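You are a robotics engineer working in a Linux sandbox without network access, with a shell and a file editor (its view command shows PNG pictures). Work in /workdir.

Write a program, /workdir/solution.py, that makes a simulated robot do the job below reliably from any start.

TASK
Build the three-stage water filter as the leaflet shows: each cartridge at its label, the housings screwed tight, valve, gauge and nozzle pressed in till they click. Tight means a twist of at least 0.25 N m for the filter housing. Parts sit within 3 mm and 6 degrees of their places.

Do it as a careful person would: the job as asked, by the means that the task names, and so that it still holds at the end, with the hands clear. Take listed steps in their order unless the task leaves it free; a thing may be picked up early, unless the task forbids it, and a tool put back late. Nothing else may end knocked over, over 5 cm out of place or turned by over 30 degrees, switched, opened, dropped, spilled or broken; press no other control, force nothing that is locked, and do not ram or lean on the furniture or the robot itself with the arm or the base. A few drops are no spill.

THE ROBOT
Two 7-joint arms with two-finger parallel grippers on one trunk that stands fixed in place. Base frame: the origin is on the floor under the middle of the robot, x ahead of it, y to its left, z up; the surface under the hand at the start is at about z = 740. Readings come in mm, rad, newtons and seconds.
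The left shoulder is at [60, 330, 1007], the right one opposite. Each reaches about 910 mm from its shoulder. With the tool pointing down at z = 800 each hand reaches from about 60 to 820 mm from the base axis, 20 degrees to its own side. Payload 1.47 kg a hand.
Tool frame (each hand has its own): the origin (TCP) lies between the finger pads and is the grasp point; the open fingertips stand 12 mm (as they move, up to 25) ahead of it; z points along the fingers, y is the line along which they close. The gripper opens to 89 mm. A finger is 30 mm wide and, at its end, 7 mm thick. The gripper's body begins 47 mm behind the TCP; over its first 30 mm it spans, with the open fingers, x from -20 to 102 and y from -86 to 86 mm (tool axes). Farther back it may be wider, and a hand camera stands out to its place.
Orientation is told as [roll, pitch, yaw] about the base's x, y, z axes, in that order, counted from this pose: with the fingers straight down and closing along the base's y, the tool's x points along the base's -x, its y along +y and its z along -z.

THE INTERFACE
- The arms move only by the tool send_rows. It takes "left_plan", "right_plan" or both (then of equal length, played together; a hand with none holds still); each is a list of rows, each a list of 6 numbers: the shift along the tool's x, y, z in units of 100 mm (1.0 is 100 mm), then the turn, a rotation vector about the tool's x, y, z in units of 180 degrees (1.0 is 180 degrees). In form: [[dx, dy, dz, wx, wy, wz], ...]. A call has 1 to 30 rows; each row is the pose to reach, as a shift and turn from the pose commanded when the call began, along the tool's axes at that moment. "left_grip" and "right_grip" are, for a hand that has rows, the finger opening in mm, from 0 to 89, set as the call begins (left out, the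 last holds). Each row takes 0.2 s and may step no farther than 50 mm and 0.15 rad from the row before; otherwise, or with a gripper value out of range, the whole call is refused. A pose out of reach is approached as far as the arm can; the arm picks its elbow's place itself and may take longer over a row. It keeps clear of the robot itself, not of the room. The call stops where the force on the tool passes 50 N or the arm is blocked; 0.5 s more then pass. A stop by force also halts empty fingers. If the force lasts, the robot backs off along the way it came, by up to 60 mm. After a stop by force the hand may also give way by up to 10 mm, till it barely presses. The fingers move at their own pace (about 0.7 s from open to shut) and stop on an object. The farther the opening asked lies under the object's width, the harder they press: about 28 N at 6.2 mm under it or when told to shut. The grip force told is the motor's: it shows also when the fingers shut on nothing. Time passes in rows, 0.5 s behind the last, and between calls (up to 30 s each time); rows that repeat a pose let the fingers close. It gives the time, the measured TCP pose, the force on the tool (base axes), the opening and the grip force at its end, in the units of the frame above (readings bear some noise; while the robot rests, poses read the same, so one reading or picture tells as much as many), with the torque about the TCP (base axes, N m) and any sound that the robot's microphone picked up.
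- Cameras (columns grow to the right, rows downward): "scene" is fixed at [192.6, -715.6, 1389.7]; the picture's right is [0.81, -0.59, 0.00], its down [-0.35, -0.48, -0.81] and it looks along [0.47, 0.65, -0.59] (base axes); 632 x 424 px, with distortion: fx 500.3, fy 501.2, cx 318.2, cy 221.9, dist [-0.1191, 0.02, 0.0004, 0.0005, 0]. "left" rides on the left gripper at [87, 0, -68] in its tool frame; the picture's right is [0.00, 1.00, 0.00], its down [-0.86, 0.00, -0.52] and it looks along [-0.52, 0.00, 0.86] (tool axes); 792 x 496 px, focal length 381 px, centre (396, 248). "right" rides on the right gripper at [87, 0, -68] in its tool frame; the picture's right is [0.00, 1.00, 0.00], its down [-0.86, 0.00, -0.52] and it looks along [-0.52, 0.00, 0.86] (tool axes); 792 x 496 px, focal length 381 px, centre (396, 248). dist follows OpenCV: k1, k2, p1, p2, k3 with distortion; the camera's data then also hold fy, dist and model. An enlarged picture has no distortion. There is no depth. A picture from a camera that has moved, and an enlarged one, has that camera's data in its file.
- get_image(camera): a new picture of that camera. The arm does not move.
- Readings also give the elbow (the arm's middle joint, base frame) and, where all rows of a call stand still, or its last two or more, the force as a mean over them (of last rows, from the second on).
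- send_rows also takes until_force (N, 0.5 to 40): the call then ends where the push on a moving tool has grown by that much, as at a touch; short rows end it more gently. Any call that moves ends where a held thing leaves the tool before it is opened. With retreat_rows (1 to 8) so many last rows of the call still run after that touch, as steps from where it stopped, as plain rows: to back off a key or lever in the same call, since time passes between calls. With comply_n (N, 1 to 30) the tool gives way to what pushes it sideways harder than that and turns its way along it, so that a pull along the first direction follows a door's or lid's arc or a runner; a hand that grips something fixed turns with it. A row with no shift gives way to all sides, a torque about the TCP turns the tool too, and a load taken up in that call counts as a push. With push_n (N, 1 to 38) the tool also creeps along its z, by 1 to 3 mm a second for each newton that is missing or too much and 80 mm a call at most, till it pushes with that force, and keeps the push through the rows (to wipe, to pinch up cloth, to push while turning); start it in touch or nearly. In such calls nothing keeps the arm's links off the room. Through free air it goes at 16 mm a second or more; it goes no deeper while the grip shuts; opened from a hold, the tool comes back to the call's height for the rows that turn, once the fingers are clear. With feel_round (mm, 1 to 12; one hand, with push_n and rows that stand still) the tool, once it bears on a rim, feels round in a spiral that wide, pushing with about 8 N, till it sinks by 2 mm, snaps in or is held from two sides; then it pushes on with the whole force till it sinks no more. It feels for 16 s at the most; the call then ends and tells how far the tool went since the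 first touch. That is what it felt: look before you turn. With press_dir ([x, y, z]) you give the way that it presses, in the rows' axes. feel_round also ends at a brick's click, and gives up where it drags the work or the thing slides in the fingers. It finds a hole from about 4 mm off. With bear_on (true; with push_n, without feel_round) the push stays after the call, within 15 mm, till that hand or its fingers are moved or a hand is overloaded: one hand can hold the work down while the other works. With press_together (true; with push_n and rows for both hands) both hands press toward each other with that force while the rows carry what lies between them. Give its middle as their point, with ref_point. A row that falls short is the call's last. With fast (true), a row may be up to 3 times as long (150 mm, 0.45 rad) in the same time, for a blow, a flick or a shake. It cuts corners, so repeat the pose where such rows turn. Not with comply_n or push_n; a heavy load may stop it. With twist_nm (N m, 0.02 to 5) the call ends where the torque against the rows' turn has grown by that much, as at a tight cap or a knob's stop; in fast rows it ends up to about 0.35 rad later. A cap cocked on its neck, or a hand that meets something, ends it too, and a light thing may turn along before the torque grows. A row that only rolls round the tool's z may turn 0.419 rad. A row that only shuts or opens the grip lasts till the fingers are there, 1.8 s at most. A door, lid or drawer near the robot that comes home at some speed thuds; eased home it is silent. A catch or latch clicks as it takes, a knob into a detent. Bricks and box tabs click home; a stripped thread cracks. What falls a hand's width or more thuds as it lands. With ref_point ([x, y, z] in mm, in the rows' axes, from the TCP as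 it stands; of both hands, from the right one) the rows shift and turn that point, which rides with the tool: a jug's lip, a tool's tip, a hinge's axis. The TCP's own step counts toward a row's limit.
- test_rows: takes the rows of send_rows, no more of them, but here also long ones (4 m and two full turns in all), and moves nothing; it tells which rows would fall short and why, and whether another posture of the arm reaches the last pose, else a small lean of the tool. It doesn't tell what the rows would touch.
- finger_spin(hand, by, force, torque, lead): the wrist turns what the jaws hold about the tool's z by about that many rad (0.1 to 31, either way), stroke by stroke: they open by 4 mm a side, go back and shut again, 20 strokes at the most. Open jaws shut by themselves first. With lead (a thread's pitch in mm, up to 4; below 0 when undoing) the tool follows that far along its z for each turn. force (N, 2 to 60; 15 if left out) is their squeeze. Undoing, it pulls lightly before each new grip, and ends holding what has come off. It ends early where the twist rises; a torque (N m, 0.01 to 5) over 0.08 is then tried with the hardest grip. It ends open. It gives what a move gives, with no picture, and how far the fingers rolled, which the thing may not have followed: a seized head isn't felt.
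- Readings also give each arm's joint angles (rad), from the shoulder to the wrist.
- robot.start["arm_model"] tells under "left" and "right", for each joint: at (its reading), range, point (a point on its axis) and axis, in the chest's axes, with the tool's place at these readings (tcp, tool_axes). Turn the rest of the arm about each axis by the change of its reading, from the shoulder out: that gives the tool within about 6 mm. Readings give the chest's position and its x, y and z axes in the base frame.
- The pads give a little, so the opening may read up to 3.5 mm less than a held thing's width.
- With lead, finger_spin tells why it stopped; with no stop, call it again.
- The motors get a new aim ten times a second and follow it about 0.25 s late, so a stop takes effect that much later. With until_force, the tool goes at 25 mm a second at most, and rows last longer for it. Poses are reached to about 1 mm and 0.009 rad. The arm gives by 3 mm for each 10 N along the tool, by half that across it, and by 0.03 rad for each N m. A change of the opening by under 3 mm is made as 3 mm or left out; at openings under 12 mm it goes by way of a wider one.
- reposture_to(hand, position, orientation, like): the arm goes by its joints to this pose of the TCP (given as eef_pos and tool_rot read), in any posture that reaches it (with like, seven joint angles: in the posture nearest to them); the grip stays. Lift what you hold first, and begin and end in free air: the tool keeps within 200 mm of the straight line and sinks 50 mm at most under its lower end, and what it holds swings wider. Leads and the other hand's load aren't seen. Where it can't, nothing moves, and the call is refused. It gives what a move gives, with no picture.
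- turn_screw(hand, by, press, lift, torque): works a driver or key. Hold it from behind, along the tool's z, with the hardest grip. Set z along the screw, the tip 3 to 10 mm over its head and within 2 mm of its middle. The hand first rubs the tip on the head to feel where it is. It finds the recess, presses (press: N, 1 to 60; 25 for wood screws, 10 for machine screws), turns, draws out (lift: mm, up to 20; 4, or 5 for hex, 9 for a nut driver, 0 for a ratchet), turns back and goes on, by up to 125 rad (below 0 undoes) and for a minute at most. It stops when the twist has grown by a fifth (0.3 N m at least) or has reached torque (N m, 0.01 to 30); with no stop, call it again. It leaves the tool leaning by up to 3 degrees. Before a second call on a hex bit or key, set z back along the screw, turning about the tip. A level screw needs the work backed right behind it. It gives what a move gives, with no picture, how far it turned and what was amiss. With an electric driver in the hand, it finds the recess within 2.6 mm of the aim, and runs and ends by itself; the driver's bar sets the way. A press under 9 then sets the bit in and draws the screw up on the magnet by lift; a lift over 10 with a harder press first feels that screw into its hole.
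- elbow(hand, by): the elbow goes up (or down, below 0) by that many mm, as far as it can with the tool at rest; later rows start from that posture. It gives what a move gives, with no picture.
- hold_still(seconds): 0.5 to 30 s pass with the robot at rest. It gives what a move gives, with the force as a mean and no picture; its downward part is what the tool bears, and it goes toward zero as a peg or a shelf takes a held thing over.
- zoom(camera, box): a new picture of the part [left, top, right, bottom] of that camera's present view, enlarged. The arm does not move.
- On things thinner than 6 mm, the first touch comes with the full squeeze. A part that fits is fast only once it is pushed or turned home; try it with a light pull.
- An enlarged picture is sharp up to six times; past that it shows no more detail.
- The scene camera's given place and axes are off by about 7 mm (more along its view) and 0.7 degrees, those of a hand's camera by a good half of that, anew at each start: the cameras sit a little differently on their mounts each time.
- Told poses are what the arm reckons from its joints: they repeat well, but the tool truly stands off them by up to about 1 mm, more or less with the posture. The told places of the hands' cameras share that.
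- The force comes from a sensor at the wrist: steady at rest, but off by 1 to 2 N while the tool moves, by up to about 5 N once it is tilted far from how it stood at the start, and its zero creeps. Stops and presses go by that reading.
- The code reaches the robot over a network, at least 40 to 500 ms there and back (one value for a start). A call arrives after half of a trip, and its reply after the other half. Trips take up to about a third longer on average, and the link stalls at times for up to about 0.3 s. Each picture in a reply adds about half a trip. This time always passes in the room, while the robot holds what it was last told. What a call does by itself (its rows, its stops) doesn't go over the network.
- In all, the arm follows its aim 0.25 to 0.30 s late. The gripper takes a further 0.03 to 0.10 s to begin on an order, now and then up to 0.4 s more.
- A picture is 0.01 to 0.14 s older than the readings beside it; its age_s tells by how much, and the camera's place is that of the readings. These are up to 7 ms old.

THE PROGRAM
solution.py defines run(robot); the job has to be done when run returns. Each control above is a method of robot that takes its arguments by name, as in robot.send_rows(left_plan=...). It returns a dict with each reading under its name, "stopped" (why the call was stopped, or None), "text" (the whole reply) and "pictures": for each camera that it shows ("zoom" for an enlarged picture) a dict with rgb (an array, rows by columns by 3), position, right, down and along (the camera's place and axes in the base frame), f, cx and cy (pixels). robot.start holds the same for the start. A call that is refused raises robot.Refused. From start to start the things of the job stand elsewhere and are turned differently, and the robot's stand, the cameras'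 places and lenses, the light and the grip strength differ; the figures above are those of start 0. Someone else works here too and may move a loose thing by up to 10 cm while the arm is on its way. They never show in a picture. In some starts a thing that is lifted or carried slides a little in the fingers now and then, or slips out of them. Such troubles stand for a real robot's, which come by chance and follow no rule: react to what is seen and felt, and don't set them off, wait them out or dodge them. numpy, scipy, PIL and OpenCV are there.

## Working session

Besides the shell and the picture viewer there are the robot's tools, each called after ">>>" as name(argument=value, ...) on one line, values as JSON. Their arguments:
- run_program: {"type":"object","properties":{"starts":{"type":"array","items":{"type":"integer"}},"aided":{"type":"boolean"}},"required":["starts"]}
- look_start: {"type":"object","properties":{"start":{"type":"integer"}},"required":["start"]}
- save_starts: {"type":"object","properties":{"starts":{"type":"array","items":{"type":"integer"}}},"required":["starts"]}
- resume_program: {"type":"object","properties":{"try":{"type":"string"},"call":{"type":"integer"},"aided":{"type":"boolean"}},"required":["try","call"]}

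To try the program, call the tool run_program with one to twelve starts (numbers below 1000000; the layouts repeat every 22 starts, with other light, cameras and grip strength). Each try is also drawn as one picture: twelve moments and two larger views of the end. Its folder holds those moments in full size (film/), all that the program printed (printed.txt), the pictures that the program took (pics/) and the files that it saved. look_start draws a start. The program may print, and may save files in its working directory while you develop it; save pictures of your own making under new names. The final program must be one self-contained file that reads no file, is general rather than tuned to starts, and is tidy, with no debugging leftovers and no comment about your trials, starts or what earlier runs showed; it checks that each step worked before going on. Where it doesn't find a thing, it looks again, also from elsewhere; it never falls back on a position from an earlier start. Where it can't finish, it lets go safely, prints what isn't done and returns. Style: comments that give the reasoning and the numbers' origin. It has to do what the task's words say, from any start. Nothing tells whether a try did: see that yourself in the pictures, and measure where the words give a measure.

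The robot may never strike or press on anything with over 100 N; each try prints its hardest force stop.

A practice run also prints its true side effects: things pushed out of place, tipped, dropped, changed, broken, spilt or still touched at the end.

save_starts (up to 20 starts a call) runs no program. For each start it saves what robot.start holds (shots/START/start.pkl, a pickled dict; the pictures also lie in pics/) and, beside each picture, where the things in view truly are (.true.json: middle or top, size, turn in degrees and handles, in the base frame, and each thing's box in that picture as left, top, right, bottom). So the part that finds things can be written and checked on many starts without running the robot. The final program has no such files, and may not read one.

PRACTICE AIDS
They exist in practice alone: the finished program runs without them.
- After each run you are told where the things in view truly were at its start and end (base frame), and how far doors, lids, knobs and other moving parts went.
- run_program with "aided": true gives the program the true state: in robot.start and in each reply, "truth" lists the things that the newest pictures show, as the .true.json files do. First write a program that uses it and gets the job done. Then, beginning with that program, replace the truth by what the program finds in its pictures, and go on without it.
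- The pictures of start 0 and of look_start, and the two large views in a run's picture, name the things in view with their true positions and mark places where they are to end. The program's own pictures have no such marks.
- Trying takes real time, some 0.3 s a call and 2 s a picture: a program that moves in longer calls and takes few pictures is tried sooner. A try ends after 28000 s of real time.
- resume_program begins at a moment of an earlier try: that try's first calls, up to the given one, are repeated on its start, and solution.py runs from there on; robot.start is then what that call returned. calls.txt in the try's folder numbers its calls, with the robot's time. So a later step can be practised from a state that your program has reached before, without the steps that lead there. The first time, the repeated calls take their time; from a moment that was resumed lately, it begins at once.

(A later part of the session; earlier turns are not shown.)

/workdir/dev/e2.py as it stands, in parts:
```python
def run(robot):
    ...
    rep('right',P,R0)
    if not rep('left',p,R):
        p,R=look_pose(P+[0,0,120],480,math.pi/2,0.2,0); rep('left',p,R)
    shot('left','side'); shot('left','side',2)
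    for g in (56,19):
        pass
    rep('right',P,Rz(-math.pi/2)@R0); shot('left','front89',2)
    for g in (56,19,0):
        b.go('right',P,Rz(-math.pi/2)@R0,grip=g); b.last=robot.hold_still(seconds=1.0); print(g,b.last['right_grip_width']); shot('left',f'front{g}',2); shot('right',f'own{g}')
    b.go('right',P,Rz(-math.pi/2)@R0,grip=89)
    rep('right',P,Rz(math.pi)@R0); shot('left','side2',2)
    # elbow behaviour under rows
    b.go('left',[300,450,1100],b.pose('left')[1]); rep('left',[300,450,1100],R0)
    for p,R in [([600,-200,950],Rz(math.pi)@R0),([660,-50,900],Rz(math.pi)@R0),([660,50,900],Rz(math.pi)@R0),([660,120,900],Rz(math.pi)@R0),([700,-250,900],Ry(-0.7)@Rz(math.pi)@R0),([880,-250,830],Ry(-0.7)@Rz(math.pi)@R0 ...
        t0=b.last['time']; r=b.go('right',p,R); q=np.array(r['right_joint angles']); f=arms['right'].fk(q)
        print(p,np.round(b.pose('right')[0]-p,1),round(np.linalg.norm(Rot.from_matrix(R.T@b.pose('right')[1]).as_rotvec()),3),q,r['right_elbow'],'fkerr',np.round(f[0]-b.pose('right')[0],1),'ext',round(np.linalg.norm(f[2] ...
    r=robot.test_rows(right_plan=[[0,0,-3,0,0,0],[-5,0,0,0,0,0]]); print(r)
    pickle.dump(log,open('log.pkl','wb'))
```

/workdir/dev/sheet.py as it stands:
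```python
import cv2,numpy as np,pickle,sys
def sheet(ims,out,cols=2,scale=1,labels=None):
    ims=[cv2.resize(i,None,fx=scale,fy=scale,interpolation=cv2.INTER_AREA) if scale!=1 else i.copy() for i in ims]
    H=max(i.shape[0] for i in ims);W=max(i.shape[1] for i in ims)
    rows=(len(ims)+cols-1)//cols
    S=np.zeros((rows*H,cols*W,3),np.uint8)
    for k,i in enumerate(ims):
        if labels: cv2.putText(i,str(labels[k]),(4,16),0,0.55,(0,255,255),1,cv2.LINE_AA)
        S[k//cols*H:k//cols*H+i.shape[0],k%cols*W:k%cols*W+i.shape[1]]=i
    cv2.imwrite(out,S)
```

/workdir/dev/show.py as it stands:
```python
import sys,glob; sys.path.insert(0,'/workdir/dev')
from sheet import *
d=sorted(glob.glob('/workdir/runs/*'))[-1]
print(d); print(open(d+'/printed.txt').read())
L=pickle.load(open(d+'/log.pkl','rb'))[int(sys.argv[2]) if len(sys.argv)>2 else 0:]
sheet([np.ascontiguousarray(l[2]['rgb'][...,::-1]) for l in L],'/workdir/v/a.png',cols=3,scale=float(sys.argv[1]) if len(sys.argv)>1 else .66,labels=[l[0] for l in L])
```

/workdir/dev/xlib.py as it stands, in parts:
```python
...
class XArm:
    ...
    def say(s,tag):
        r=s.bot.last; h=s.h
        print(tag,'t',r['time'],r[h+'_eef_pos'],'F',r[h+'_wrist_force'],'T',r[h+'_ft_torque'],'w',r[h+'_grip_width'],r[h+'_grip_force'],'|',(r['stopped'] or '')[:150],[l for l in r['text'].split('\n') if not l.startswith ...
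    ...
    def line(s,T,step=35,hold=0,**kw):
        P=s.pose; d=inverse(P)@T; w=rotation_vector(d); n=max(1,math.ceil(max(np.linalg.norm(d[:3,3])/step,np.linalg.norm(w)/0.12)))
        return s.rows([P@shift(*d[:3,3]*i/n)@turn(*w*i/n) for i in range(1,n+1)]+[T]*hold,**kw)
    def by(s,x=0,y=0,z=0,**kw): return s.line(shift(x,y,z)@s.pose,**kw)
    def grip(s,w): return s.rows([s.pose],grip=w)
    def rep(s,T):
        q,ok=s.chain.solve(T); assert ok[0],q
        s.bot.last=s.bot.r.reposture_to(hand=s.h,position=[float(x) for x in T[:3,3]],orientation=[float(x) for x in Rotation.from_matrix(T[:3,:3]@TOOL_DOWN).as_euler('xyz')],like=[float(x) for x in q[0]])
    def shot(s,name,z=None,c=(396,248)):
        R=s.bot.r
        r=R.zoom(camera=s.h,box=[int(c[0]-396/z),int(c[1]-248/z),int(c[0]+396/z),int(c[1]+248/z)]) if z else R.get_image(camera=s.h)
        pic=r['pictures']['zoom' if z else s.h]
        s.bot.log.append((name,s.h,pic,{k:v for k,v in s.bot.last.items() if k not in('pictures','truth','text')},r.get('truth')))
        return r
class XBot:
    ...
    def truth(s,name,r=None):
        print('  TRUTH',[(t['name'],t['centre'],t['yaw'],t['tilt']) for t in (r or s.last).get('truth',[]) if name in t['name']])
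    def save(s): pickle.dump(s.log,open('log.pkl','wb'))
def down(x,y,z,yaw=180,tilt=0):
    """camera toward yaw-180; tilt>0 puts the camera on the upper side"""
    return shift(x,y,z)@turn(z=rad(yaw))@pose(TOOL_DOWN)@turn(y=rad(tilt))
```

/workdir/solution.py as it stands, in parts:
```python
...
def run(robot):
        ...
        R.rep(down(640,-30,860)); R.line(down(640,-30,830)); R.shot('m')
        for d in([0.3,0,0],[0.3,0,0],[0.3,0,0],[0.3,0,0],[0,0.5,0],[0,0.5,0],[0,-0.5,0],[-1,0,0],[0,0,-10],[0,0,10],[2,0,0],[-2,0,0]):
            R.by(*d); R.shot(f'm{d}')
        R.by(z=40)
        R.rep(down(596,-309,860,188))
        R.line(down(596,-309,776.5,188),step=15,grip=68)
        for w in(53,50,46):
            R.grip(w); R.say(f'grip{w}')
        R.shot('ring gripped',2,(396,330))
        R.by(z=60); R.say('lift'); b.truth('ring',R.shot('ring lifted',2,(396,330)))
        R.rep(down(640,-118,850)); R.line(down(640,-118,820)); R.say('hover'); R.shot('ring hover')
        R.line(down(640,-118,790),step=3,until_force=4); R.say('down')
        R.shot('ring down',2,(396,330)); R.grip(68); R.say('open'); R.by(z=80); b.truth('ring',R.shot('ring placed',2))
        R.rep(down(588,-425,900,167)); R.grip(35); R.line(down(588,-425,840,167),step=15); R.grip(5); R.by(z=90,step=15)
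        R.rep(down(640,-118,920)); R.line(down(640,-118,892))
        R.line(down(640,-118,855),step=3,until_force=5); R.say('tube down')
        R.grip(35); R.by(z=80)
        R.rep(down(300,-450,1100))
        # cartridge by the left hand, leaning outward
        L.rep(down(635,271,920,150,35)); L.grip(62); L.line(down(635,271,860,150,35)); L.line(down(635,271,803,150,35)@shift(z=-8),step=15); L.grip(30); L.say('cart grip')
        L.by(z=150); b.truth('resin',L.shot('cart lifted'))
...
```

View /workdir/v/a.png

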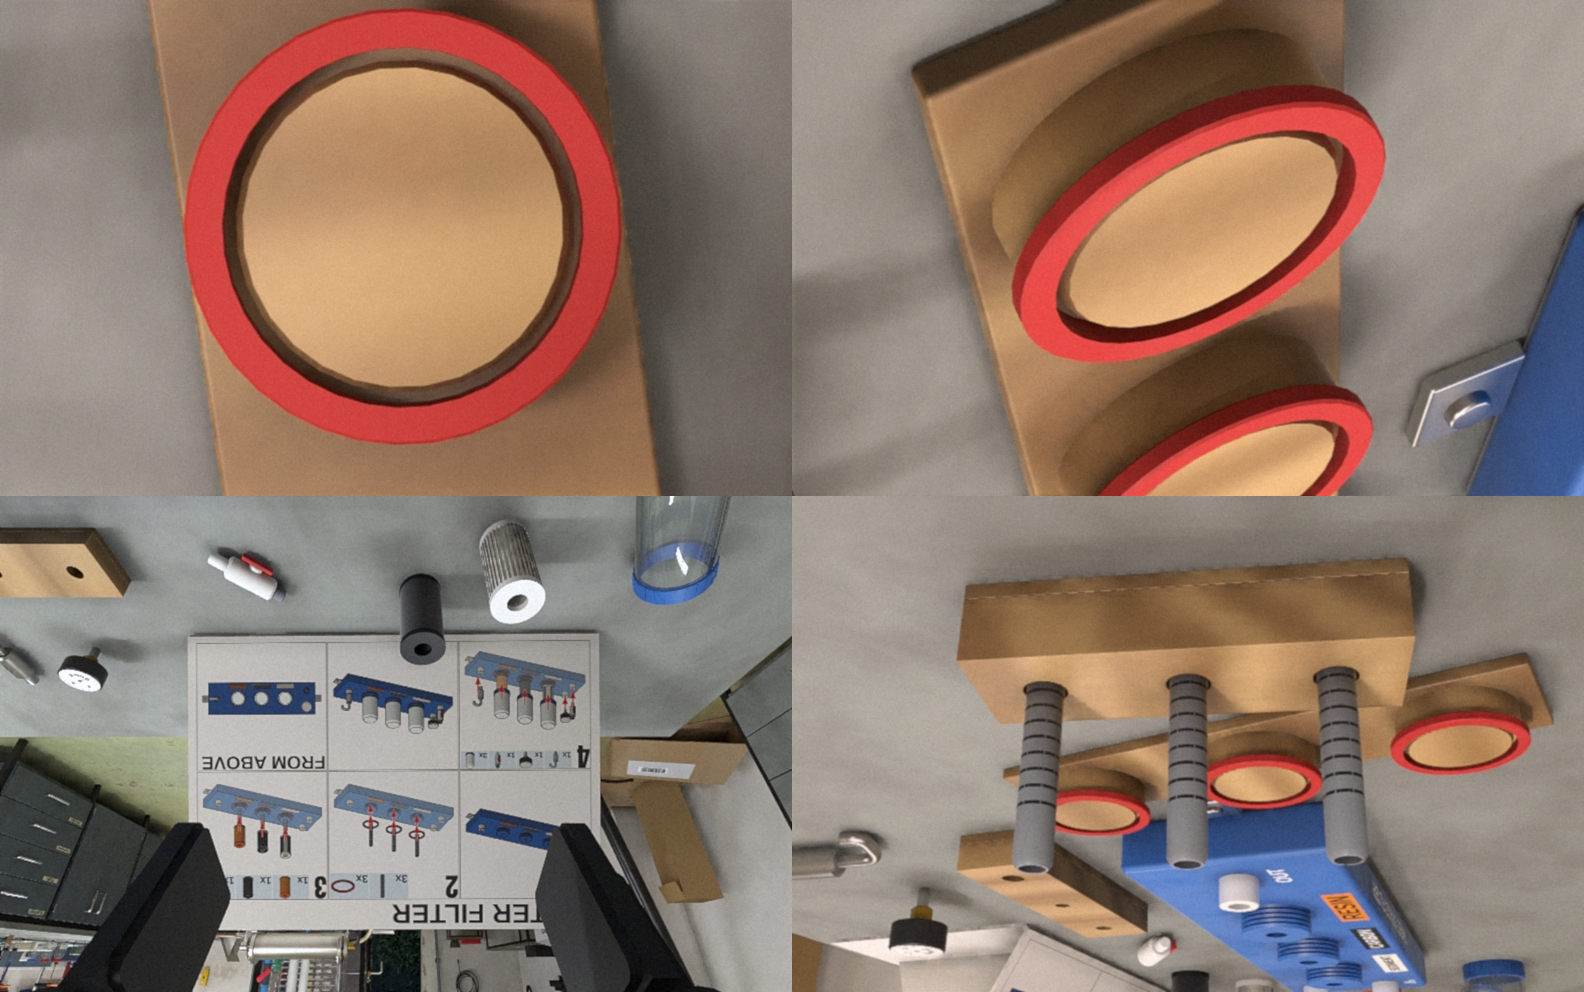

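```bash
cd /workdir && cat > dev/e4.py <<'EOF'
def run(robot):
    b=XBot(robot); R=b.R; L=b.L
    try:
        L.rep(down(300,450,1100))
        for (x,y),z,by in(((596,-309),780.1,-118),((507,-322),778.6,-30),((685,-296),776.5,58)):
            R.rep(down(x,y,860,188))
            R.line(down(x,y,800,188),step=25,grip=68)
            R.line(down(x,y,z,188),step=8,hold=1)
            R.say('at')
            R.grip(46); R.say('grip')
            R.shot('ring gripped',2,(396,330))
            R.by(z=12,step=3); R.say('lift'); b.truth('ring',R.shot('ring lifted',2,(396,330)))
            R.by(z=70); R.say('lift2');
            R.rep(down(640,by,850,200)); R.line(down(640,by,820,200)); R.say('hover'); b.truth('ring',R.shot('ring hover'))
            R.line(down(640,by,785,200),step=3,until_force=4); R.say('down')
            b.truth('ring',R.shot('ring down',2,(396,330))); R.grip(68); R.say('open'); R.by(z=80); b.truth('ring',R.shot('ring placed',2))
    finally: b.save()
EOF
cat src/p1_geom.py src/p3_kin.py dev/xlib.py dev/e4.py > solution.py
```

```text
(no output)
```

>>> run_program(starts=[0], aided=true)

```text
start 0: the program ran to its end; ended at 67 s after 49 calls; force stops 0; side effects: none; picture: runs/010_start0/film.png
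truly, at the start (base frame, mm): seal ring middle [507.0, -322.0, 760.0], turned -82.0 degrees; core tube middle [540.0, -414.0, 790.0], turned -103.0 degrees; sediment cartridge middle [763.0, 261.0, 776.0], turned -169.0 degrees; seal ring middle [596.0, -309.0, 760.0], turned -82.0 degrees; core tube middle [588.0, -425.0, 790.0], turned -103.0 degrees; carbon cartridge middle [810.0, 196.0, 776.0], turned -28.0 degrees; seal ring middle [685.0, -296.0, 760.0], turned -82.0 degrees; core tube middle [637.0, -436.0, 790.0], turned -103.0 degrees; resin cartridge middle [635.0, 271.0, 776.0], turned -55.0 degrees; filter housing middle [549.0, 388.0, 767.0], turned 31.0 degrees; filter housing middle [526.0, 243.0, 787.0], turned -114.0 degrees; filter housing middle [735.0, 376.0, 767.0], turned 156.0 degrees; inlet valve middle [786.0, 50.0, 748.0], turned 143.0 degrees; pressure gauge middle [884.0, -150.0, 762.0], turned -117.0 degrees; outlet nozzle middle [886.0, -254.0, 747.0], turned -96.0 degrees; seal holder middle [596.0, -309.0, 750.0], turned -82.0 degrees
truly, at the end (base frame, mm): seal ring middle [507.0, -323.0, 760.0], turned -83.0 degrees; core tube middle [540.0, -414.0, 790.0], turned -103.0 degrees; sediment cartridge middle [763.0, 261.0, 776.0], turned -169.0 degrees; seal ring middle [595.0, -305.0, 761.0], turned 89.0 degrees; core tube middle [588.0, -425.0, 790.0], turned -103.0 degrees; carbon cartridge middle [810.0, 196.0, 776.0], turned -28.0 degrees; seal ring middle [686.0, -296.0, 760.0], turned -83.0 degrees; core tube middle [637.0, -436.0, 790.0], turned -103.0 degrees; resin cartridge middle [635.0, 271.0, 776.0], turned -55.0 degrees; filter housing middle [549.0, 388.0, 767.0], turned 31.0 degrees; filter housing middle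 [526.0, 243.0, 787.0], turned -114.0 degrees; filter housing middle [735.0, 376.0, 767.0], turned 156.0 degrees; inlet valve middle [786.0, 50.0, 748.0], turned 143.0 degrees; pressure gauge middle [884.0, -150.0, 762.0], turned -117.0 degrees; outlet nozzle middle [886.0, -254.0, 747.0], turned -96.0 degrees; fitting block middle [775.0, -150.0, 751.0], turned 180.0 degrees
2.0, 0)]
lift2 t 35.8 [505.5, -321.9, 855.8] F [0.4, 0.4, -0.3] T [-0.05, 0.06, 0.0] w 45.8 0.0 |  
hover t 39.1 [640.1, -30.0, 820.8] F [-0.1, 0.1, -0.1] T [-0.02, -0.01, 0.0] w 45.8 0.1 |  
  TRUTH [('seal ring', [507.0, -323.0, 760.0], -83.0, 0), ('seal ring', [595.0, -305.0, 761.0], 89.0, 173), ('seal ring', [685.0, -296.0, 760.0], -82.0, 0)]
down t 42.7 [640.3, -30.0, 792.8] F [-0.2, -0.1, 0.7] T [-0.05, 0.02, 0.01] w 45.8 0.0 | stopped in row 12 (right hand): the force on the tool changed by as much as was asked; the commanded pose now lies on the row's line, as far along as  
  TRUTH [('seal ring', [507.0, -323.0, 760.0], -83.0, 0), ('seal ring', [595.0, -305.0, 761.0], 89.0, 173), ('seal ring', [685.0, -296.0, 760.0], -82.0, 0)]
open t 44.7 [640.2, -29.8, 792.7] F [0.3, 0.1, -0.2] T [-0.01, 0.04, 0.0] w 67.9 0.1 |  
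  TRUTH [('seal ring', [507.0, -323.0, 760.0], -83.0, 0), ('seal ring', [595.0, -305.0, 761.0], 89.0, 173), ('seal ring', [685.0, -296.0, 760.0], -82.0, 0)]
at t 51.5 [684.0, -295.9, 776.0] F [0.1, 0.1, -0.4] T [-0.02, 0.01, 0.0] w 67.9 0.1 |  
grip t 53.0 [684.2, -295.7, 776.3] F [0.2, 0.7, 0.1] T [-0.06, 0.02, 0.01] w 56.0 24.9 |  
lift t 54.8 [684.6, -296.4, 785.8] F [0.2, 0.2, -0.6] T [-0.03, 0.04, -0.01] w 46.5 0.9 | stopped in row 4 (right hand): the held thing left the tool; the commanded pose is now the measured one 
  TRUTH [('seal ring', [507.0, -323.0, 760.0], -83.0, 0), ('seal ring', [595.0, -305.0, 761.0], 89.0, 173), ('seal ring', [687.0, -297.0, 763.0], -82.0, 4)]
lift2 t 56.7 [684.4, -295.9, 855.8] F [0.2, 0.2, -0.3] T [-0.03, 0.04, 0.0] w 45.8 0.1 |  
hover t 59.7 [640.5, 57.3, 819.0] F [0.3, 0.1, -0.9] T [-0.01, 0.04, 0.0] w 45.8 0.0 |  
  TRUTH [('seal ring', [507.0, -323.0, 760.0], -83.0, 0), ('seal ring', [595.0, -305.0, 761.0], 89.0, 173), ('seal ring', [686.0, -296.0, 760.0], -83.0, 0)]
down t 63.4 [640.4, 58.0, 792.5] F [0.2, 0.6, 0.3] T [-0.05, 0.02, 0.0] w 45.8 0.0 | stopped in row 12 (right hand): the force on the tool changed by as much as was asked; the commanded pose now lies on the row's line, as far along as  
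  TRUTH [('seal ring', [507.0, -323.0, 760.0], -83.0, 0), ('seal ring', [595.0, -305.0, 761.0], 89.0, 173), ('seal ring', [686.0, -296.0, 760.0], -83.0, 0)]
open t 65.1 [640.5, 57.9, 792.4] F [0.3, 0.6, -0.3] T [-0.09, 0.04, 0.0] w 67.9 0.0 |  
  TRUTH [('seal ring', [507.0, -323.0, 760.0], -83.0, 0), ('seal ring', [595.0, -305.0, 761.0], 89.0, 173), ('seal ring', [686.0, -296.0, 760.0], -83.0, 0)]
```

```bash
cd /workdir && python3 dev/show.py 0.5 0 | cut -c1-230 | head -16
```

```text
/workdir/runs/010_start0
at t 10.2 [596.1, -309.6, 779.8] F [0.0, -0.1, 0.2] T [0.01, 0.0, 0.0] w 67.9 0.1 |  
grip t 11.7 [596.0, -309.5, 780.0] F [0.2, -0.1, 0.4] T [-0.02, 0.02, 0.0] w 56.0 24.7 |  
lift t 13.5 [595.8, -308.6, 787.8] F [0.2, 0.1, -0.2] T [-0.01, 0.03, 0.0] w 45.8 0.1 | stopped in row 4 (right hand): the held thing left the tool; the commanded pose is now the measured one 
  TRUTH [('seal ring', [507.0, -322.0, 760.0], -82.0, 0), ('seal ring', [595.0, -305.0, 761.0], 89.0, 173), ('seal ring', [685.0, -296.0, 760.0], -82.0, 0)]
lift2 t 15.4 [596.2, -308.7, 858.2] F [0.2, 0.3, -0.1] T [-0.05, 0.04, 0.0] w 45.8 0.1 |  
hover t 18.2 [640.2, -119.0, 819.7] F [0.0, 0.3, -0.1] T [-0.04, 0.0, 0.0] w 45.8 0.0 |  
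  TRUTH [('seal ring', [507.0, -322.0, 760.0], -82.0, 0), ('seal ring', [595.0, -305.0, 761.0], 89.0, 173), ('seal ring', [685.0, -296.0, 760.0], -82.0, 0)]
down t 21.9 [640.4, -117.8, 792.8] F [-0.2, -0.2, 0.7] T [0.02, 0.02, 0.0] w 45.8 0.0 | stopped in row 12 (right hand): the force on the tool changed by as much as was asked; the commanded pose now lies on the row's line, as far a
  TRUTH [('seal ring', [507.0, -322.0, 760.0], -82.0, 0), ('seal ring', [595.0, -305.0, 761.0], 89.0, 173), ('seal ring', [685.0, -296.0, 760.0], -82.0, 0)]
open t 23.6 [640.4, -117.8, 792.8] F [0.0, 0.0, 0.3] T [0.01, 0.0, -0.01] w 67.9 0.2 |  
  TRUTH [('seal ring', [507.0, -322.0, 760.0], -82.0, 0), ('seal ring', [595.0, -305.0, 761.0], 89.0, 173), ('seal ring', [685.0, -296.0, 760.0], -82.0, 0)]
at t 30.7 [506.9, -321.6, 778.8] F [0.2, 0.1, 0.3] T [-0.02, 0.03, 0.0] w 67.9 0.1 |  
grip t 32.2 [506.7, -321.6, 778.8] F [0.2, 0.1, 0.3] T [-0.02, 0.03, 0.0] w 56.0 25.1 |  
lift t 34.0 [506.5, -321.7, 786.4] F [0.1, 0.2, -0.4] T [-0.03, 0.02, 0.0] w 46.5 1.1 | stopped in row 4 (right hand): the held thing left the tool; the commanded pose is now the measured one 
  TRUTH [('seal ring', [507.0, -322.0, 769.0], -81.0, 9), ('seal ring', [595.0, -305.0, 761.0], 89.0, 173), ('seal ring', [685.0, -296.0, 760.0], -82.0, 0)]
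```

View /workdir/v/a.png

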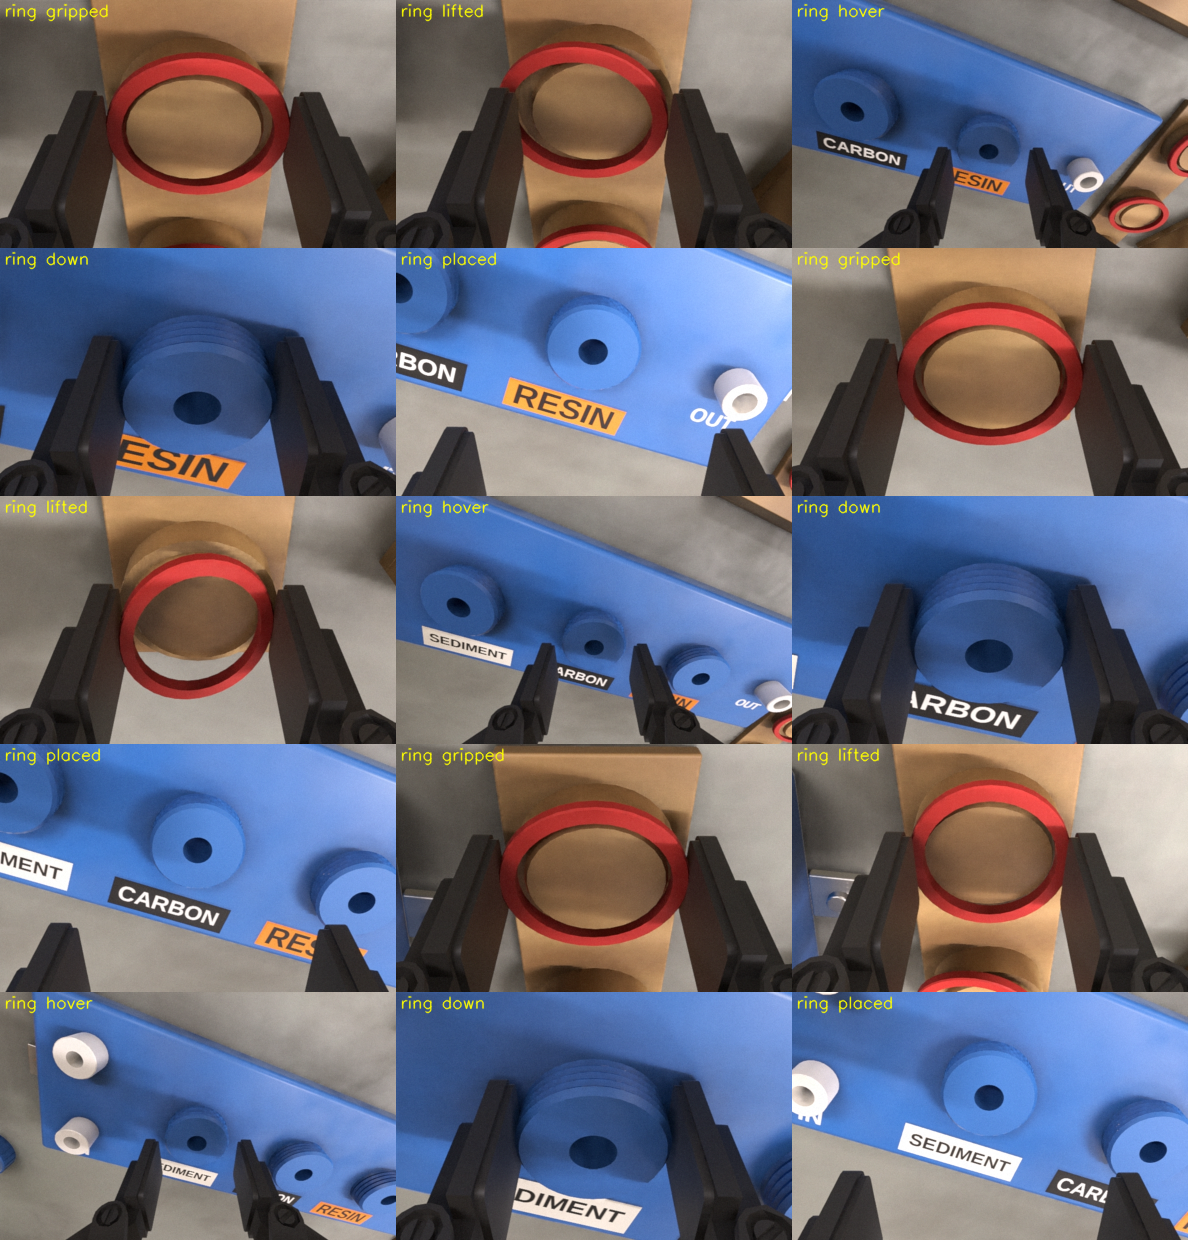

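```bash
cd /workdir && cat > dev/e4.py <<'EOF'
def run(robot):
    b=XBot(robot); R=b.R; L=b.L
    try:
        L.rep(down(300,450,1100))
        for (x,y),w,by in(((596,-309),54,-118),((507,-322),52.5,-30),((685,-296),50.5,58)):
            R.rep(down(x,y,860,188))
            R.line(down(x,y,800,188),step=25,grip=68)
            R.line(down(x,y,777.5,188),step=8,hold=1)
            R.grip(w); R.say('grip')
            R.by(z=12,step=2); R.say('lift'); R.shot('ring lifted',2,(396,330))
            R.by(z=70); R.say('lift2');
            R.rep(down(640,by,850,200)); R.line(down(640,by,812,200)); R.say('hover'); b.truth('ring',R.shot('ring hover',2,(396,330)))
            R.line(down(640,by,785,200),step=3,until_force=3); R.say('down')
            R.shot('ring down',2,(396,330)); R.grip(68); R.by(z=80); b.truth('ring',R.shot('ring placed',2))
    finally: b.save()
EOF
cat src/p1_geom.py src/p3_kin.py dev/xlib.py dev/e4.py > solution.py
sed -i 's/cols=3,scale/cols=int(sys.argv[3]) if len(sys.argv)>3 else 3,scale/' dev/show.py
```

```text
(no output)
```

>>> run_program(starts=[0], aided=true)

```text
start 0: the program ran to its end; ended at 69 s after 46 calls; force stops 0; side effects: none; picture: runs/011_start0/film.png
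truly, at the start (base frame, mm): seal ring middle [507.0, -322.0, 760.0], turned -82.0 degrees; core tube middle [540.0, -414.0, 790.0], turned -103.0 degrees; sediment cartridge middle [763.0, 261.0, 776.0], turned -169.0 degrees; seal ring middle [596.0, -309.0, 760.0], turned -82.0 degrees; core tube middle [588.0, -425.0, 790.0], turned -103.0 degrees; carbon cartridge middle [810.0, 196.0, 776.0], turned -28.0 degrees; seal ring middle [685.0, -296.0, 760.0], turned -82.0 degrees; core tube middle [637.0, -436.0, 790.0], turned -103.0 degrees; resin cartridge middle [635.0, 271.0, 776.0], turned -55.0 degrees; filter housing middle [549.0, 388.0, 767.0], turned 31.0 degrees; filter housing middle [526.0, 243.0, 787.0], turned -114.0 degrees; filter housing middle [735.0, 376.0, 767.0], turned 156.0 degrees; inlet valve middle [786.0, 50.0, 748.0], turned 143.0 degrees; pressure gauge middle [884.0, -150.0, 762.0], turned -117.0 degrees; outlet nozzle middle [886.0, -254.0, 747.0], turned -96.0 degrees; seal holder middle [596.0, -309.0, 750.0], turned -82.0 degrees
truly, at the end (base frame, mm): seal ring middle [507.0, -324.0, 760.0], turned -82.0 degrees; core tube middle [540.0, -414.0, 790.0], turned -103.0 degrees; sediment cartridge middle [763.0, 261.0, 776.0], turned -169.0 degrees; seal ring middle [596.0, -311.0, 760.0], turned -81.0 degrees; core tube middle [588.0, -425.0, 790.0], turned -103.0 degrees; carbon cartridge middle [810.0, 196.0, 776.0], turned -28.0 degrees; seal ring middle [684.0, -294.0, 761.0], turned -81.0 degrees; core tube middle [637.0, -436.0, 790.0], turned -103.0 degrees; resin cartridge middle [635.0, 271.0, 776.0], turned -55.0 degrees; filter housing middle [549.0, 388.0, 767.0], turned 31.0 degrees; filter housing middle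 [526.0, 243.0, 787.0], turned -114.0 degrees; filter housing middle [735.0, 376.0, 767.0], turned 156.0 degrees; inlet valve middle [786.0, 50.0, 748.0], turned 143.0 degrees; pressure gauge middle [884.0, -150.0, 762.0], turned -117.0 degrees; outlet nozzle middle [886.0, -254.0, 747.0], turned -96.0 degrees; fitting block middle [775.0, -150.0, 751.0], turned 180.0 degrees
, 760.0], -81.0, 0), ('seal ring', [685.0, -296.0, 760.0], -82.0, 0)]
down t 22.5 [640.8, -117.9, 791.6] F [-0.1, -0.1, 0.8] T [0.0, 0.02, 0.01] w 53.9 0.2 | stopped in row 10 (right hand): the force on the tool changed by as much as was asked; the commanded pose now lies on the row's line, as far along as  
  TRUTH [('seal ring', [507.0, -322.0, 760.0], -82.0, 0), ('seal ring', [596.0, -310.0, 760.0], -81.0, 0), ('seal ring', [685.0, -296.0, 760.0], -82.0, 0)]
grip t 32.6 [507.2, -321.1, 778.5] F [0.0, 0.3, 0.2] T [-0.06, 0.02, 0.0] w 56.0 13.2 |  
lift t 34.0 [507.6, -321.7, 785.8] F [0.2, 0.2, -0.1] T [-0.03, 0.03, 0.0] w 50.4 0.1 | stopped in row 4 (right hand): the held thing left the tool; the commanded pose is now the measured one 
lift2 t 36.0 [507.2, -322.1, 855.3] F [0.4, 0.1, -0.3] T [-0.02, 0.07, -0.01] w 53.5 0.1 |  
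hover t 41.1 [639.2, -28.5, 811.6] F [0.2, 0.2, -0.1] T [-0.02, 0.02, -0.01] w 53.5 0.0 |  
  TRUTH [('seal ring', [507.0, -324.0, 760.0], -82.0, 0), ('seal ring', [596.0, -310.0, 760.0], -81.0, 0), ('seal ring', [685.0, -296.0, 760.0], -82.0, 0)]
down t 44.2 [640.9, -29.4, 791.6] F [-0.3, 0.2, 1.9] T [-0.07, 0.04, -0.01] w 52.1 0.0 | stopped in row 9 (right hand): the force on the tool changed by as much as was asked; the commanded pose now lies on the row's line, as far along as t 
  TRUTH [('seal ring', [507.0, -324.0, 760.0], -82.0, 0), ('seal ring', [596.0, -310.0, 760.0], -81.0, 0), ('seal ring', [685.0, -296.0, 760.0], -82.0, 0)]
grip t 54.5 [685.0, -296.1, 777.0] F [0.2, 0.2, -0.1] T [-0.03, 0.04, 0.0] w 56.0 16.9 |  
lift t 55.9 [685.5, -296.7, 783.8] F [0.1, -0.7, 1.6] T [-0.03, 0.07, 0.01] w 50.0 2.8 | stopped in row 4 (right hand): the held thing left the tool; the commanded pose is now the measured one 
lift2 t 57.8 [685.7, -296.4, 853.8] F [0.4, 0.3, -0.1] T [-0.04, 0.05, 0.0] w 49.3 0.0 |  
hover t 62.4 [640.0, 60.4, 811.7] F [0.3, 0.2, 0.2] T [-0.03, 0.03, 0.0] w 49.3 0.0 |  
  TRUTH [('seal ring', [507.0, -324.0, 760.0], -82.0, 0), ('seal ring', [596.0, -311.0, 760.0], -81.0, 0), ('seal ring', [684.0, -294.0, 761.0], -81.0, 5)]
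down t 65.5 [639.6, 58.5, 792.4] F [0.3, 0.3, 0.2] T [-0.06, 0.03, 0.0] w 49.3 0.5 | stopped in row 9 (right hand): the force on the tool changed by as much as was asked; the commanded pose now lies on the row's line, as far along as t 
  TRUTH [('seal ring', [507.0, -324.0, 760.0], -82.0, 0), ('seal ring', [596.0, -311.0, 760.0], -81.0, 0), ('seal ring', [684.0, -294.0, 761.0], -81.0, 5)]
```

```bash
cd /workdir && python3 dev/show.py 0.45 0 4 | cut -c1-170 | head -8
```

```text
/workdir/runs/011_start0
grip t 11.5 [595.3, -309.4, 777.5] F [0.1, -0.2, 0.3] T [0.02, 0.03, 0.0] w 56.0 4.8 |  
lift t 12.8 [595.0, -309.2, 783.8] F [0.0, 0.1, 0.0] T [-0.01, 0.0, -0.01] w 53.9 0.1 | stopped in row 4 (right hand): the held thing left the tool; the commanded pose is
lift2 t 14.8 [595.0, -309.2, 853.8] F [0.1, 0.0, 0.1] T [-0.01, 0.02, 0.0] w 53.9 0.1 |  
hover t 19.2 [640.2, -116.3, 812.3] F [0.2, 0.0, 0.1] T [-0.01, 0.03, 0.0] w 53.9 0.0 |  
  TRUTH [('seal ring', [507.0, -322.0, 760.0], -82.0, 0), ('seal ring', [596.0, -310.0, 760.0], -81.0, 0), ('seal ring', [685.0, -296.0, 760.0], -82.0, 0)]
down t 22.5 [640.8, -117.9, 791.6] F [-0.1, -0.1, 0.8] T [0.0, 0.02, 0.01] w 53.9 0.2 | stopped in row 10 (right hand): the force on the tool changed by as much as was as
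  TRUTH [('seal ring', [507.0, -322.0, 760.0], -82.0, 0), ('seal ring', [596.0, -310.0, 760.0], -81.0, 0), ('seal ring', [685.0, -296.0, 760.0], -82.0, 0)]
```

View /workdir/v/a.png

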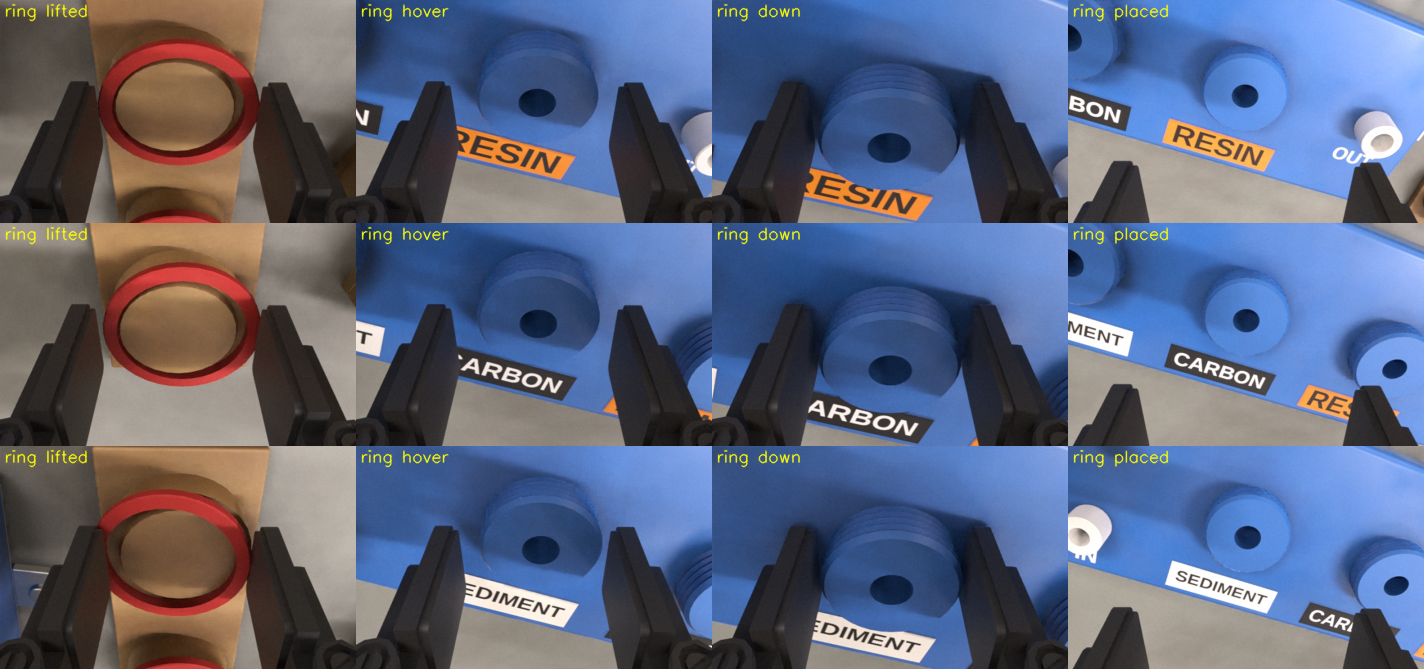

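```bash
cd /workdir && cat > dev/e4.py <<'EOF'
def run(robot):
    b=XBot(robot); R=b.R; L=b.L
    def tr(x,tag):
        r=R.shot(tag,2,(396,330)); print('    ',[(t['centre'],t['tilt']) for t in r['truth'] if ('ring' in t['name'] and abs(t['centre'][0]-x)<30) or 'holder' in t['name']])
    try:
        L.rep(down(300,450,1100))
        for (x,y),z,w in(((596,-309),782,53),((507,-322),781,50),((685,-296),772,52)):
            R.rep(down(x,y,860,188))
            R.line(down(x,y,800,188),step=25,grip=68)
            R.line(down(x,y,z,188),step=8,hold=1)
            R.grip(w); R.say('grip'); tr(x,'grip')
            for k in range(1,4):
                R.line(down(x,y,z+k*(2 if z>775 else 3),188),step=1); R.say('lift'); tr(x,'lift%d'%k)
            R.line(down(x,y,z+4,188)); R.grip(68); R.by(z=70)
    finally: b.save()
EOF
cat src/p1_geom.py src/p3_kin.py dev/xlib.py dev/e4.py > solution.py; sed -i "s/\[:150\]/[:75]/" dev/xlib.py; cat src/p1_geom.py src/p3_kin.py dev/xlib.py dev/e4.py > solution.py
```

```text
(no output)
```

>>> run_program(starts=[0], aided=true)

```text
start 0: the program ran to its end; ended at 58 s after 43 calls; force stops 0; side effects: none; picture: runs/012_start0/film.png
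truly, at the start (base frame, mm): seal ring middle [507.0, -322.0, 760.0], turned -82.0 degrees; core tube middle [540.0, -414.0, 790.0], turned -103.0 degrees; sediment cartridge middle [763.0, 261.0, 776.0], turned -169.0 degrees; seal ring middle [596.0, -309.0, 760.0], turned -82.0 degrees; core tube middle [588.0, -425.0, 790.0], turned -103.0 degrees; carbon cartridge middle [810.0, 196.0, 776.0], turned -28.0 degrees; seal ring middle [685.0, -296.0, 760.0], turned -82.0 degrees; core tube middle [637.0, -436.0, 790.0], turned -103.0 degrees; resin cartridge middle [635.0, 271.0, 776.0], turned -55.0 degrees; filter housing middle [549.0, 388.0, 767.0], turned 31.0 degrees; filter housing middle [526.0, 243.0, 787.0], turned -114.0 degrees; filter housing middle [735.0, 376.0, 767.0], turned 156.0 degrees; inlet valve middle [786.0, 50.0, 748.0], turned 143.0 degrees; pressure gauge middle [884.0, -150.0, 762.0], turned -117.0 degrees; outlet nozzle middle [886.0, -254.0, 747.0], turned -96.0 degrees; seal holder middle [596.0, -309.0, 750.0], turned -82.0 degrees
truly, at the end (base frame, mm): seal ring middle [505.0, -325.0, 760.0], turned -85.0 degrees; core tube middle [540.0, -414.0, 790.0], turned -103.0 degrees; sediment cartridge middle [763.0, 261.0, 776.0], turned -169.0 degrees; seal ring middle [593.0, -309.0, 760.0], turned -82.0 degrees; core tube middle [588.0, -425.0, 790.0], turned -103.0 degrees; carbon cartridge middle [810.0, 196.0, 776.0], turned -28.0 degrees; seal ring middle [683.0, -295.0, 760.0], turned -82.0 degrees; core tube middle [637.0, -436.0, 790.0], turned -103.0 degrees; resin cartridge middle [635.0, 271.0, 776.0], turned -55.0 degrees; filter housing middle [549.0, 388.0, 767.0], turned 31.0 degrees; filter housing middle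 [526.0, 243.0, 787.0], turned -114.0 degrees; filter housing middle [735.0, 376.0, 767.0], turned 156.0 degrees; inlet valve middle [786.0, 50.0, 748.0], turned 143.0 degrees; outlet nozzle middle [886.0, -254.0, 747.0], turned -96.0 degrees; seal holder middle [594.0, -310.0, 750.0], turned -81.0 degrees; tube block middle [588.0, -425.0, 755.0], turned -103.0 degrees
grip t 11.5 [596.8, -309.0, 783.4] F [-0.1, 0.2, 3.1] T [0.07, 0.04, 0.0] w 53.2 1.3 |  
     [([596.0, -308.0, 762.0], 5), ([596.0, -309.0, 750.0], 0)]
lift t 13.1 [595.9, -309.1, 783.3] F [1.8, 0.2, 2.4] T [0.06, 0.03, -0.05] w 53.2 1.3 |  
     [([595.0, -308.0, 762.0], 5), ([595.0, -309.0, 750.0], 0)]
lift t 15.1 [595.0, -309.2, 785.3] F [0.1, 0.0, 0.1] T [0.0, 0.0, -0.01] w 52.8 0.1 |  
     [([594.0, -308.0, 760.0], 0), ([595.0, -309.0, 750.0], 0)]
lift t 17.1 [596.9, -308.6, 788.3] F [0.2, 0.0, -0.1] T [0.01, 0.02, 0.0] w 52.8 0.0 |  
     [([594.0, -308.0, 760.0], 0), ([595.0, -309.0, 750.0], 0)]
grip t 27.9 [508.0, -320.6, 784.2] F [0.1, 0.2, -0.2] T [-0.04, 0.01, 0.0] w 50.4 0.0 | stopped in row 1 (right hand): the held thing left the tool; the commanded  
     [([506.0, -324.0, 760.0], 0), ([595.0, -309.0, 750.0], 0)]
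lift t 29.9 [508.1, -321.6, 784.0] F [1.1, 1.3, 2.0] T [-0.08, -0.01, 0.02] w 50.4 0.0 |  
     [([506.0, -325.0, 760.0], 1), ([595.0, -310.0, 750.0], 0)]
lift t 31.7 [505.8, -322.4, 783.7] F [0.7, 0.4, 0.6] T [-0.07, 0.01, 0.01] w 50.8 0.3 |  
     [([504.0, -326.0, 765.0], 11), ([593.0, -310.0, 750.0], 0)]
lift t 33.8 [507.5, -321.6, 787.8] F [0.2, 0.3, -0.2] T [-0.06, 0.03, 0.0] w 50.4 0.2 |  
     [([505.0, -325.0, 760.0], 0), ([593.0, -310.0, 750.0], 0)]
grip t 45.0 [685.9, -296.2, 772.2] F [0.2, 0.1, 0.0] T [-0.01, 0.03, 0.01] w 55.6 13.8 |  
     [([682.0, -297.0, 760.0], 0), ([593.0, -310.0, 750.0], 0)]
lift t 47.5 [684.7, -295.7, 774.8] F [0.4, 0.0, -0.2] T [0.0, 0.06, -0.01] w 54.9 11.4 |  
     [([682.0, -296.0, 761.0], 2), ([593.0, -310.0, 750.0], 0)]
lift t 49.4 [684.6, -295.7, 778.1] F [0.1, 0.4, -0.5] T [-0.06, 0.01, 0.0] w 53.2 5.1 | stopped in row 4 (right hand): the held thing left the tool; the commanded  
     [([682.0, -296.0, 762.0], 2), ([593.0, -310.0, 750.0], 0)]
lift t 52.0 [685.8, -296.8, 783.6] F [0.0, -1.0, 3.2] T [0.05, 0.04, 0.02] w 52.5 2.4 |  
     [([683.0, -296.0, 761.0], 3), ([593.0, -310.0, 750.0], 0)]
```

```bash
cd /workdir && python3 dev/show.py 0.45 0 4 | cut -c1-170 | head -9
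```

```text
/workdir/runs/012_start0
grip t 11.5 [596.8, -309.0, 783.4] F [-0.1, 0.2, 3.1] T [0.07, 0.04, 0.0] w 53.2 1.3 |  
     [([596.0, -308.0, 762.0], 5), ([596.0, -309.0, 750.0], 0)]
lift t 13.1 [595.9, -309.1, 783.3] F [1.8, 0.2, 2.4] T [0.06, 0.03, -0.05] w 53.2 1.3 |  
     [([595.0, -308.0, 762.0], 5), ([595.0, -309.0, 750.0], 0)]
lift t 15.1 [595.0, -309.2, 785.3] F [0.1, 0.0, 0.1] T [0.0, 0.0, -0.01] w 52.8 0.1 |  
     [([594.0, -308.0, 760.0], 0), ([595.0, -309.0, 750.0], 0)]
lift t 17.1 [596.9, -308.6, 788.3] F [0.2, 0.0, -0.1] T [0.01, 0.02, 0.0] w 52.8 0.0 |  
     [([594.0, -308.0, 760.0], 0), ([595.0, -309.0, 750.0], 0)]
```

View /workdir/v/a.png

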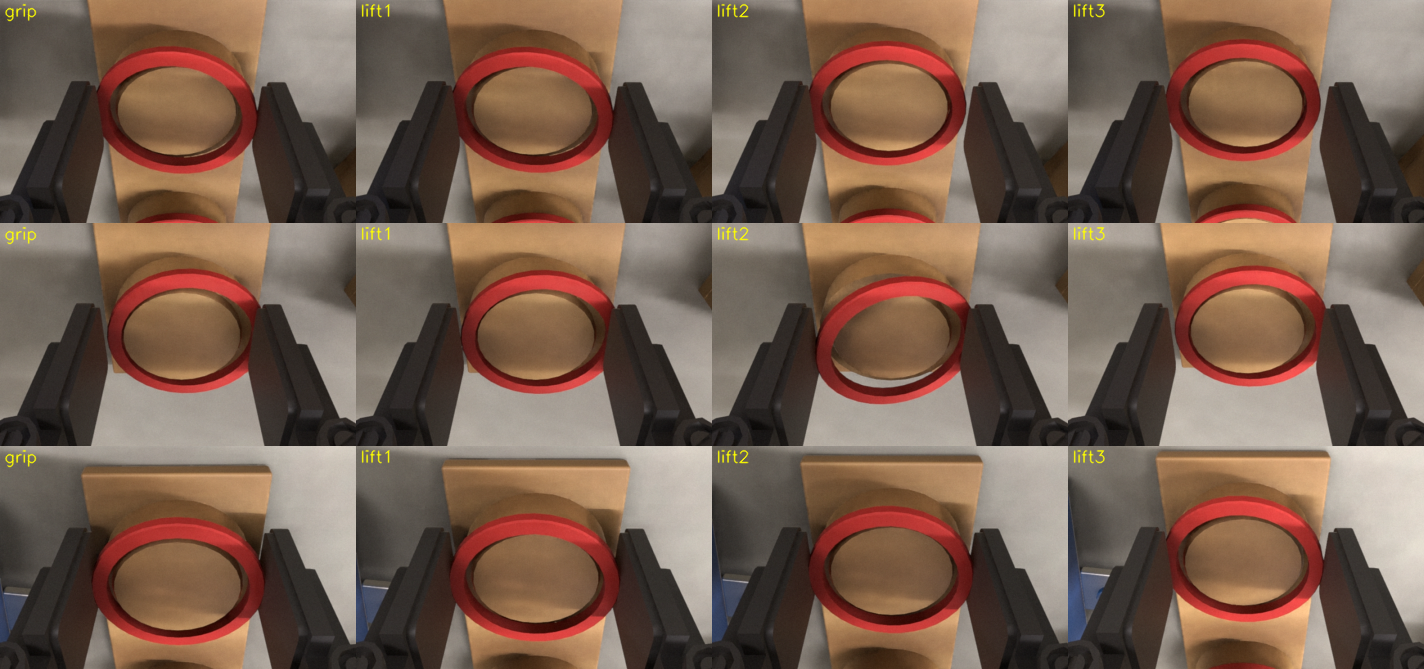

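```bash
cd /workdir && cat > dev/e4.py <<'EOF'
def run(robot):
    b=XBot(robot); R=b.R; L=b.L
    def tr(x,tag):
        r=R.shot(tag,2,(396,330)); print('    ',[(t['centre'],t['tilt']) for t in r['truth'] if ('ring' in t['name'] and abs(t['centre'][0]-x)<30) or 'holder' in t['name']])
    def wait(n):
        for i in range(n):
            b.last=robot.hold_still(seconds=0.7); print('   t',b.last['time'],b.last['right_grip_width'],b.last['right_grip_force'],b.last['right_wrist_force'])
    try:
        L.rep(down(300,450,1100))
        for (x,y),z,w in(((685,-296),777.5,52),((596,-309),777.5,30),((507,-322),777.5,0)):
            R.rep(down(x,y,860,188))
            R.line(down(x,y,800,188),step=25,grip=68)
            R.line(down(x,y,z,188),step=8,hold=1)
            R.grip(w); R.say('grip'); wait(4); tr(x,'grip')
            R.by(z=4,step=1); R.say('lift'); wait(2); tr(x,'lift')
            R.by(z=10,step=2); R.say('lift'); wait(1); tr(x,'lift')
            R.by(z=60); R.say('lift'); tr(x,'lift')
            if w==30:
                R.line(down(400,-200,850,188)); R.line(down(400,-200,768,188),step=10); R.grip(68); R.by(z=80); tr(400,'table')
                R.line(down(x,y,850,188)); R.line(down(x,y,775,188),step=15); R.grip(40); R.say('post'); R.grip(68); R.by(z=70)
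    finally: b.save()
EOF
cat src/p1_geom.py src/p3_kin.py dev/xlib.py dev/e4.py > solution.py
```

```text
(no output)
```

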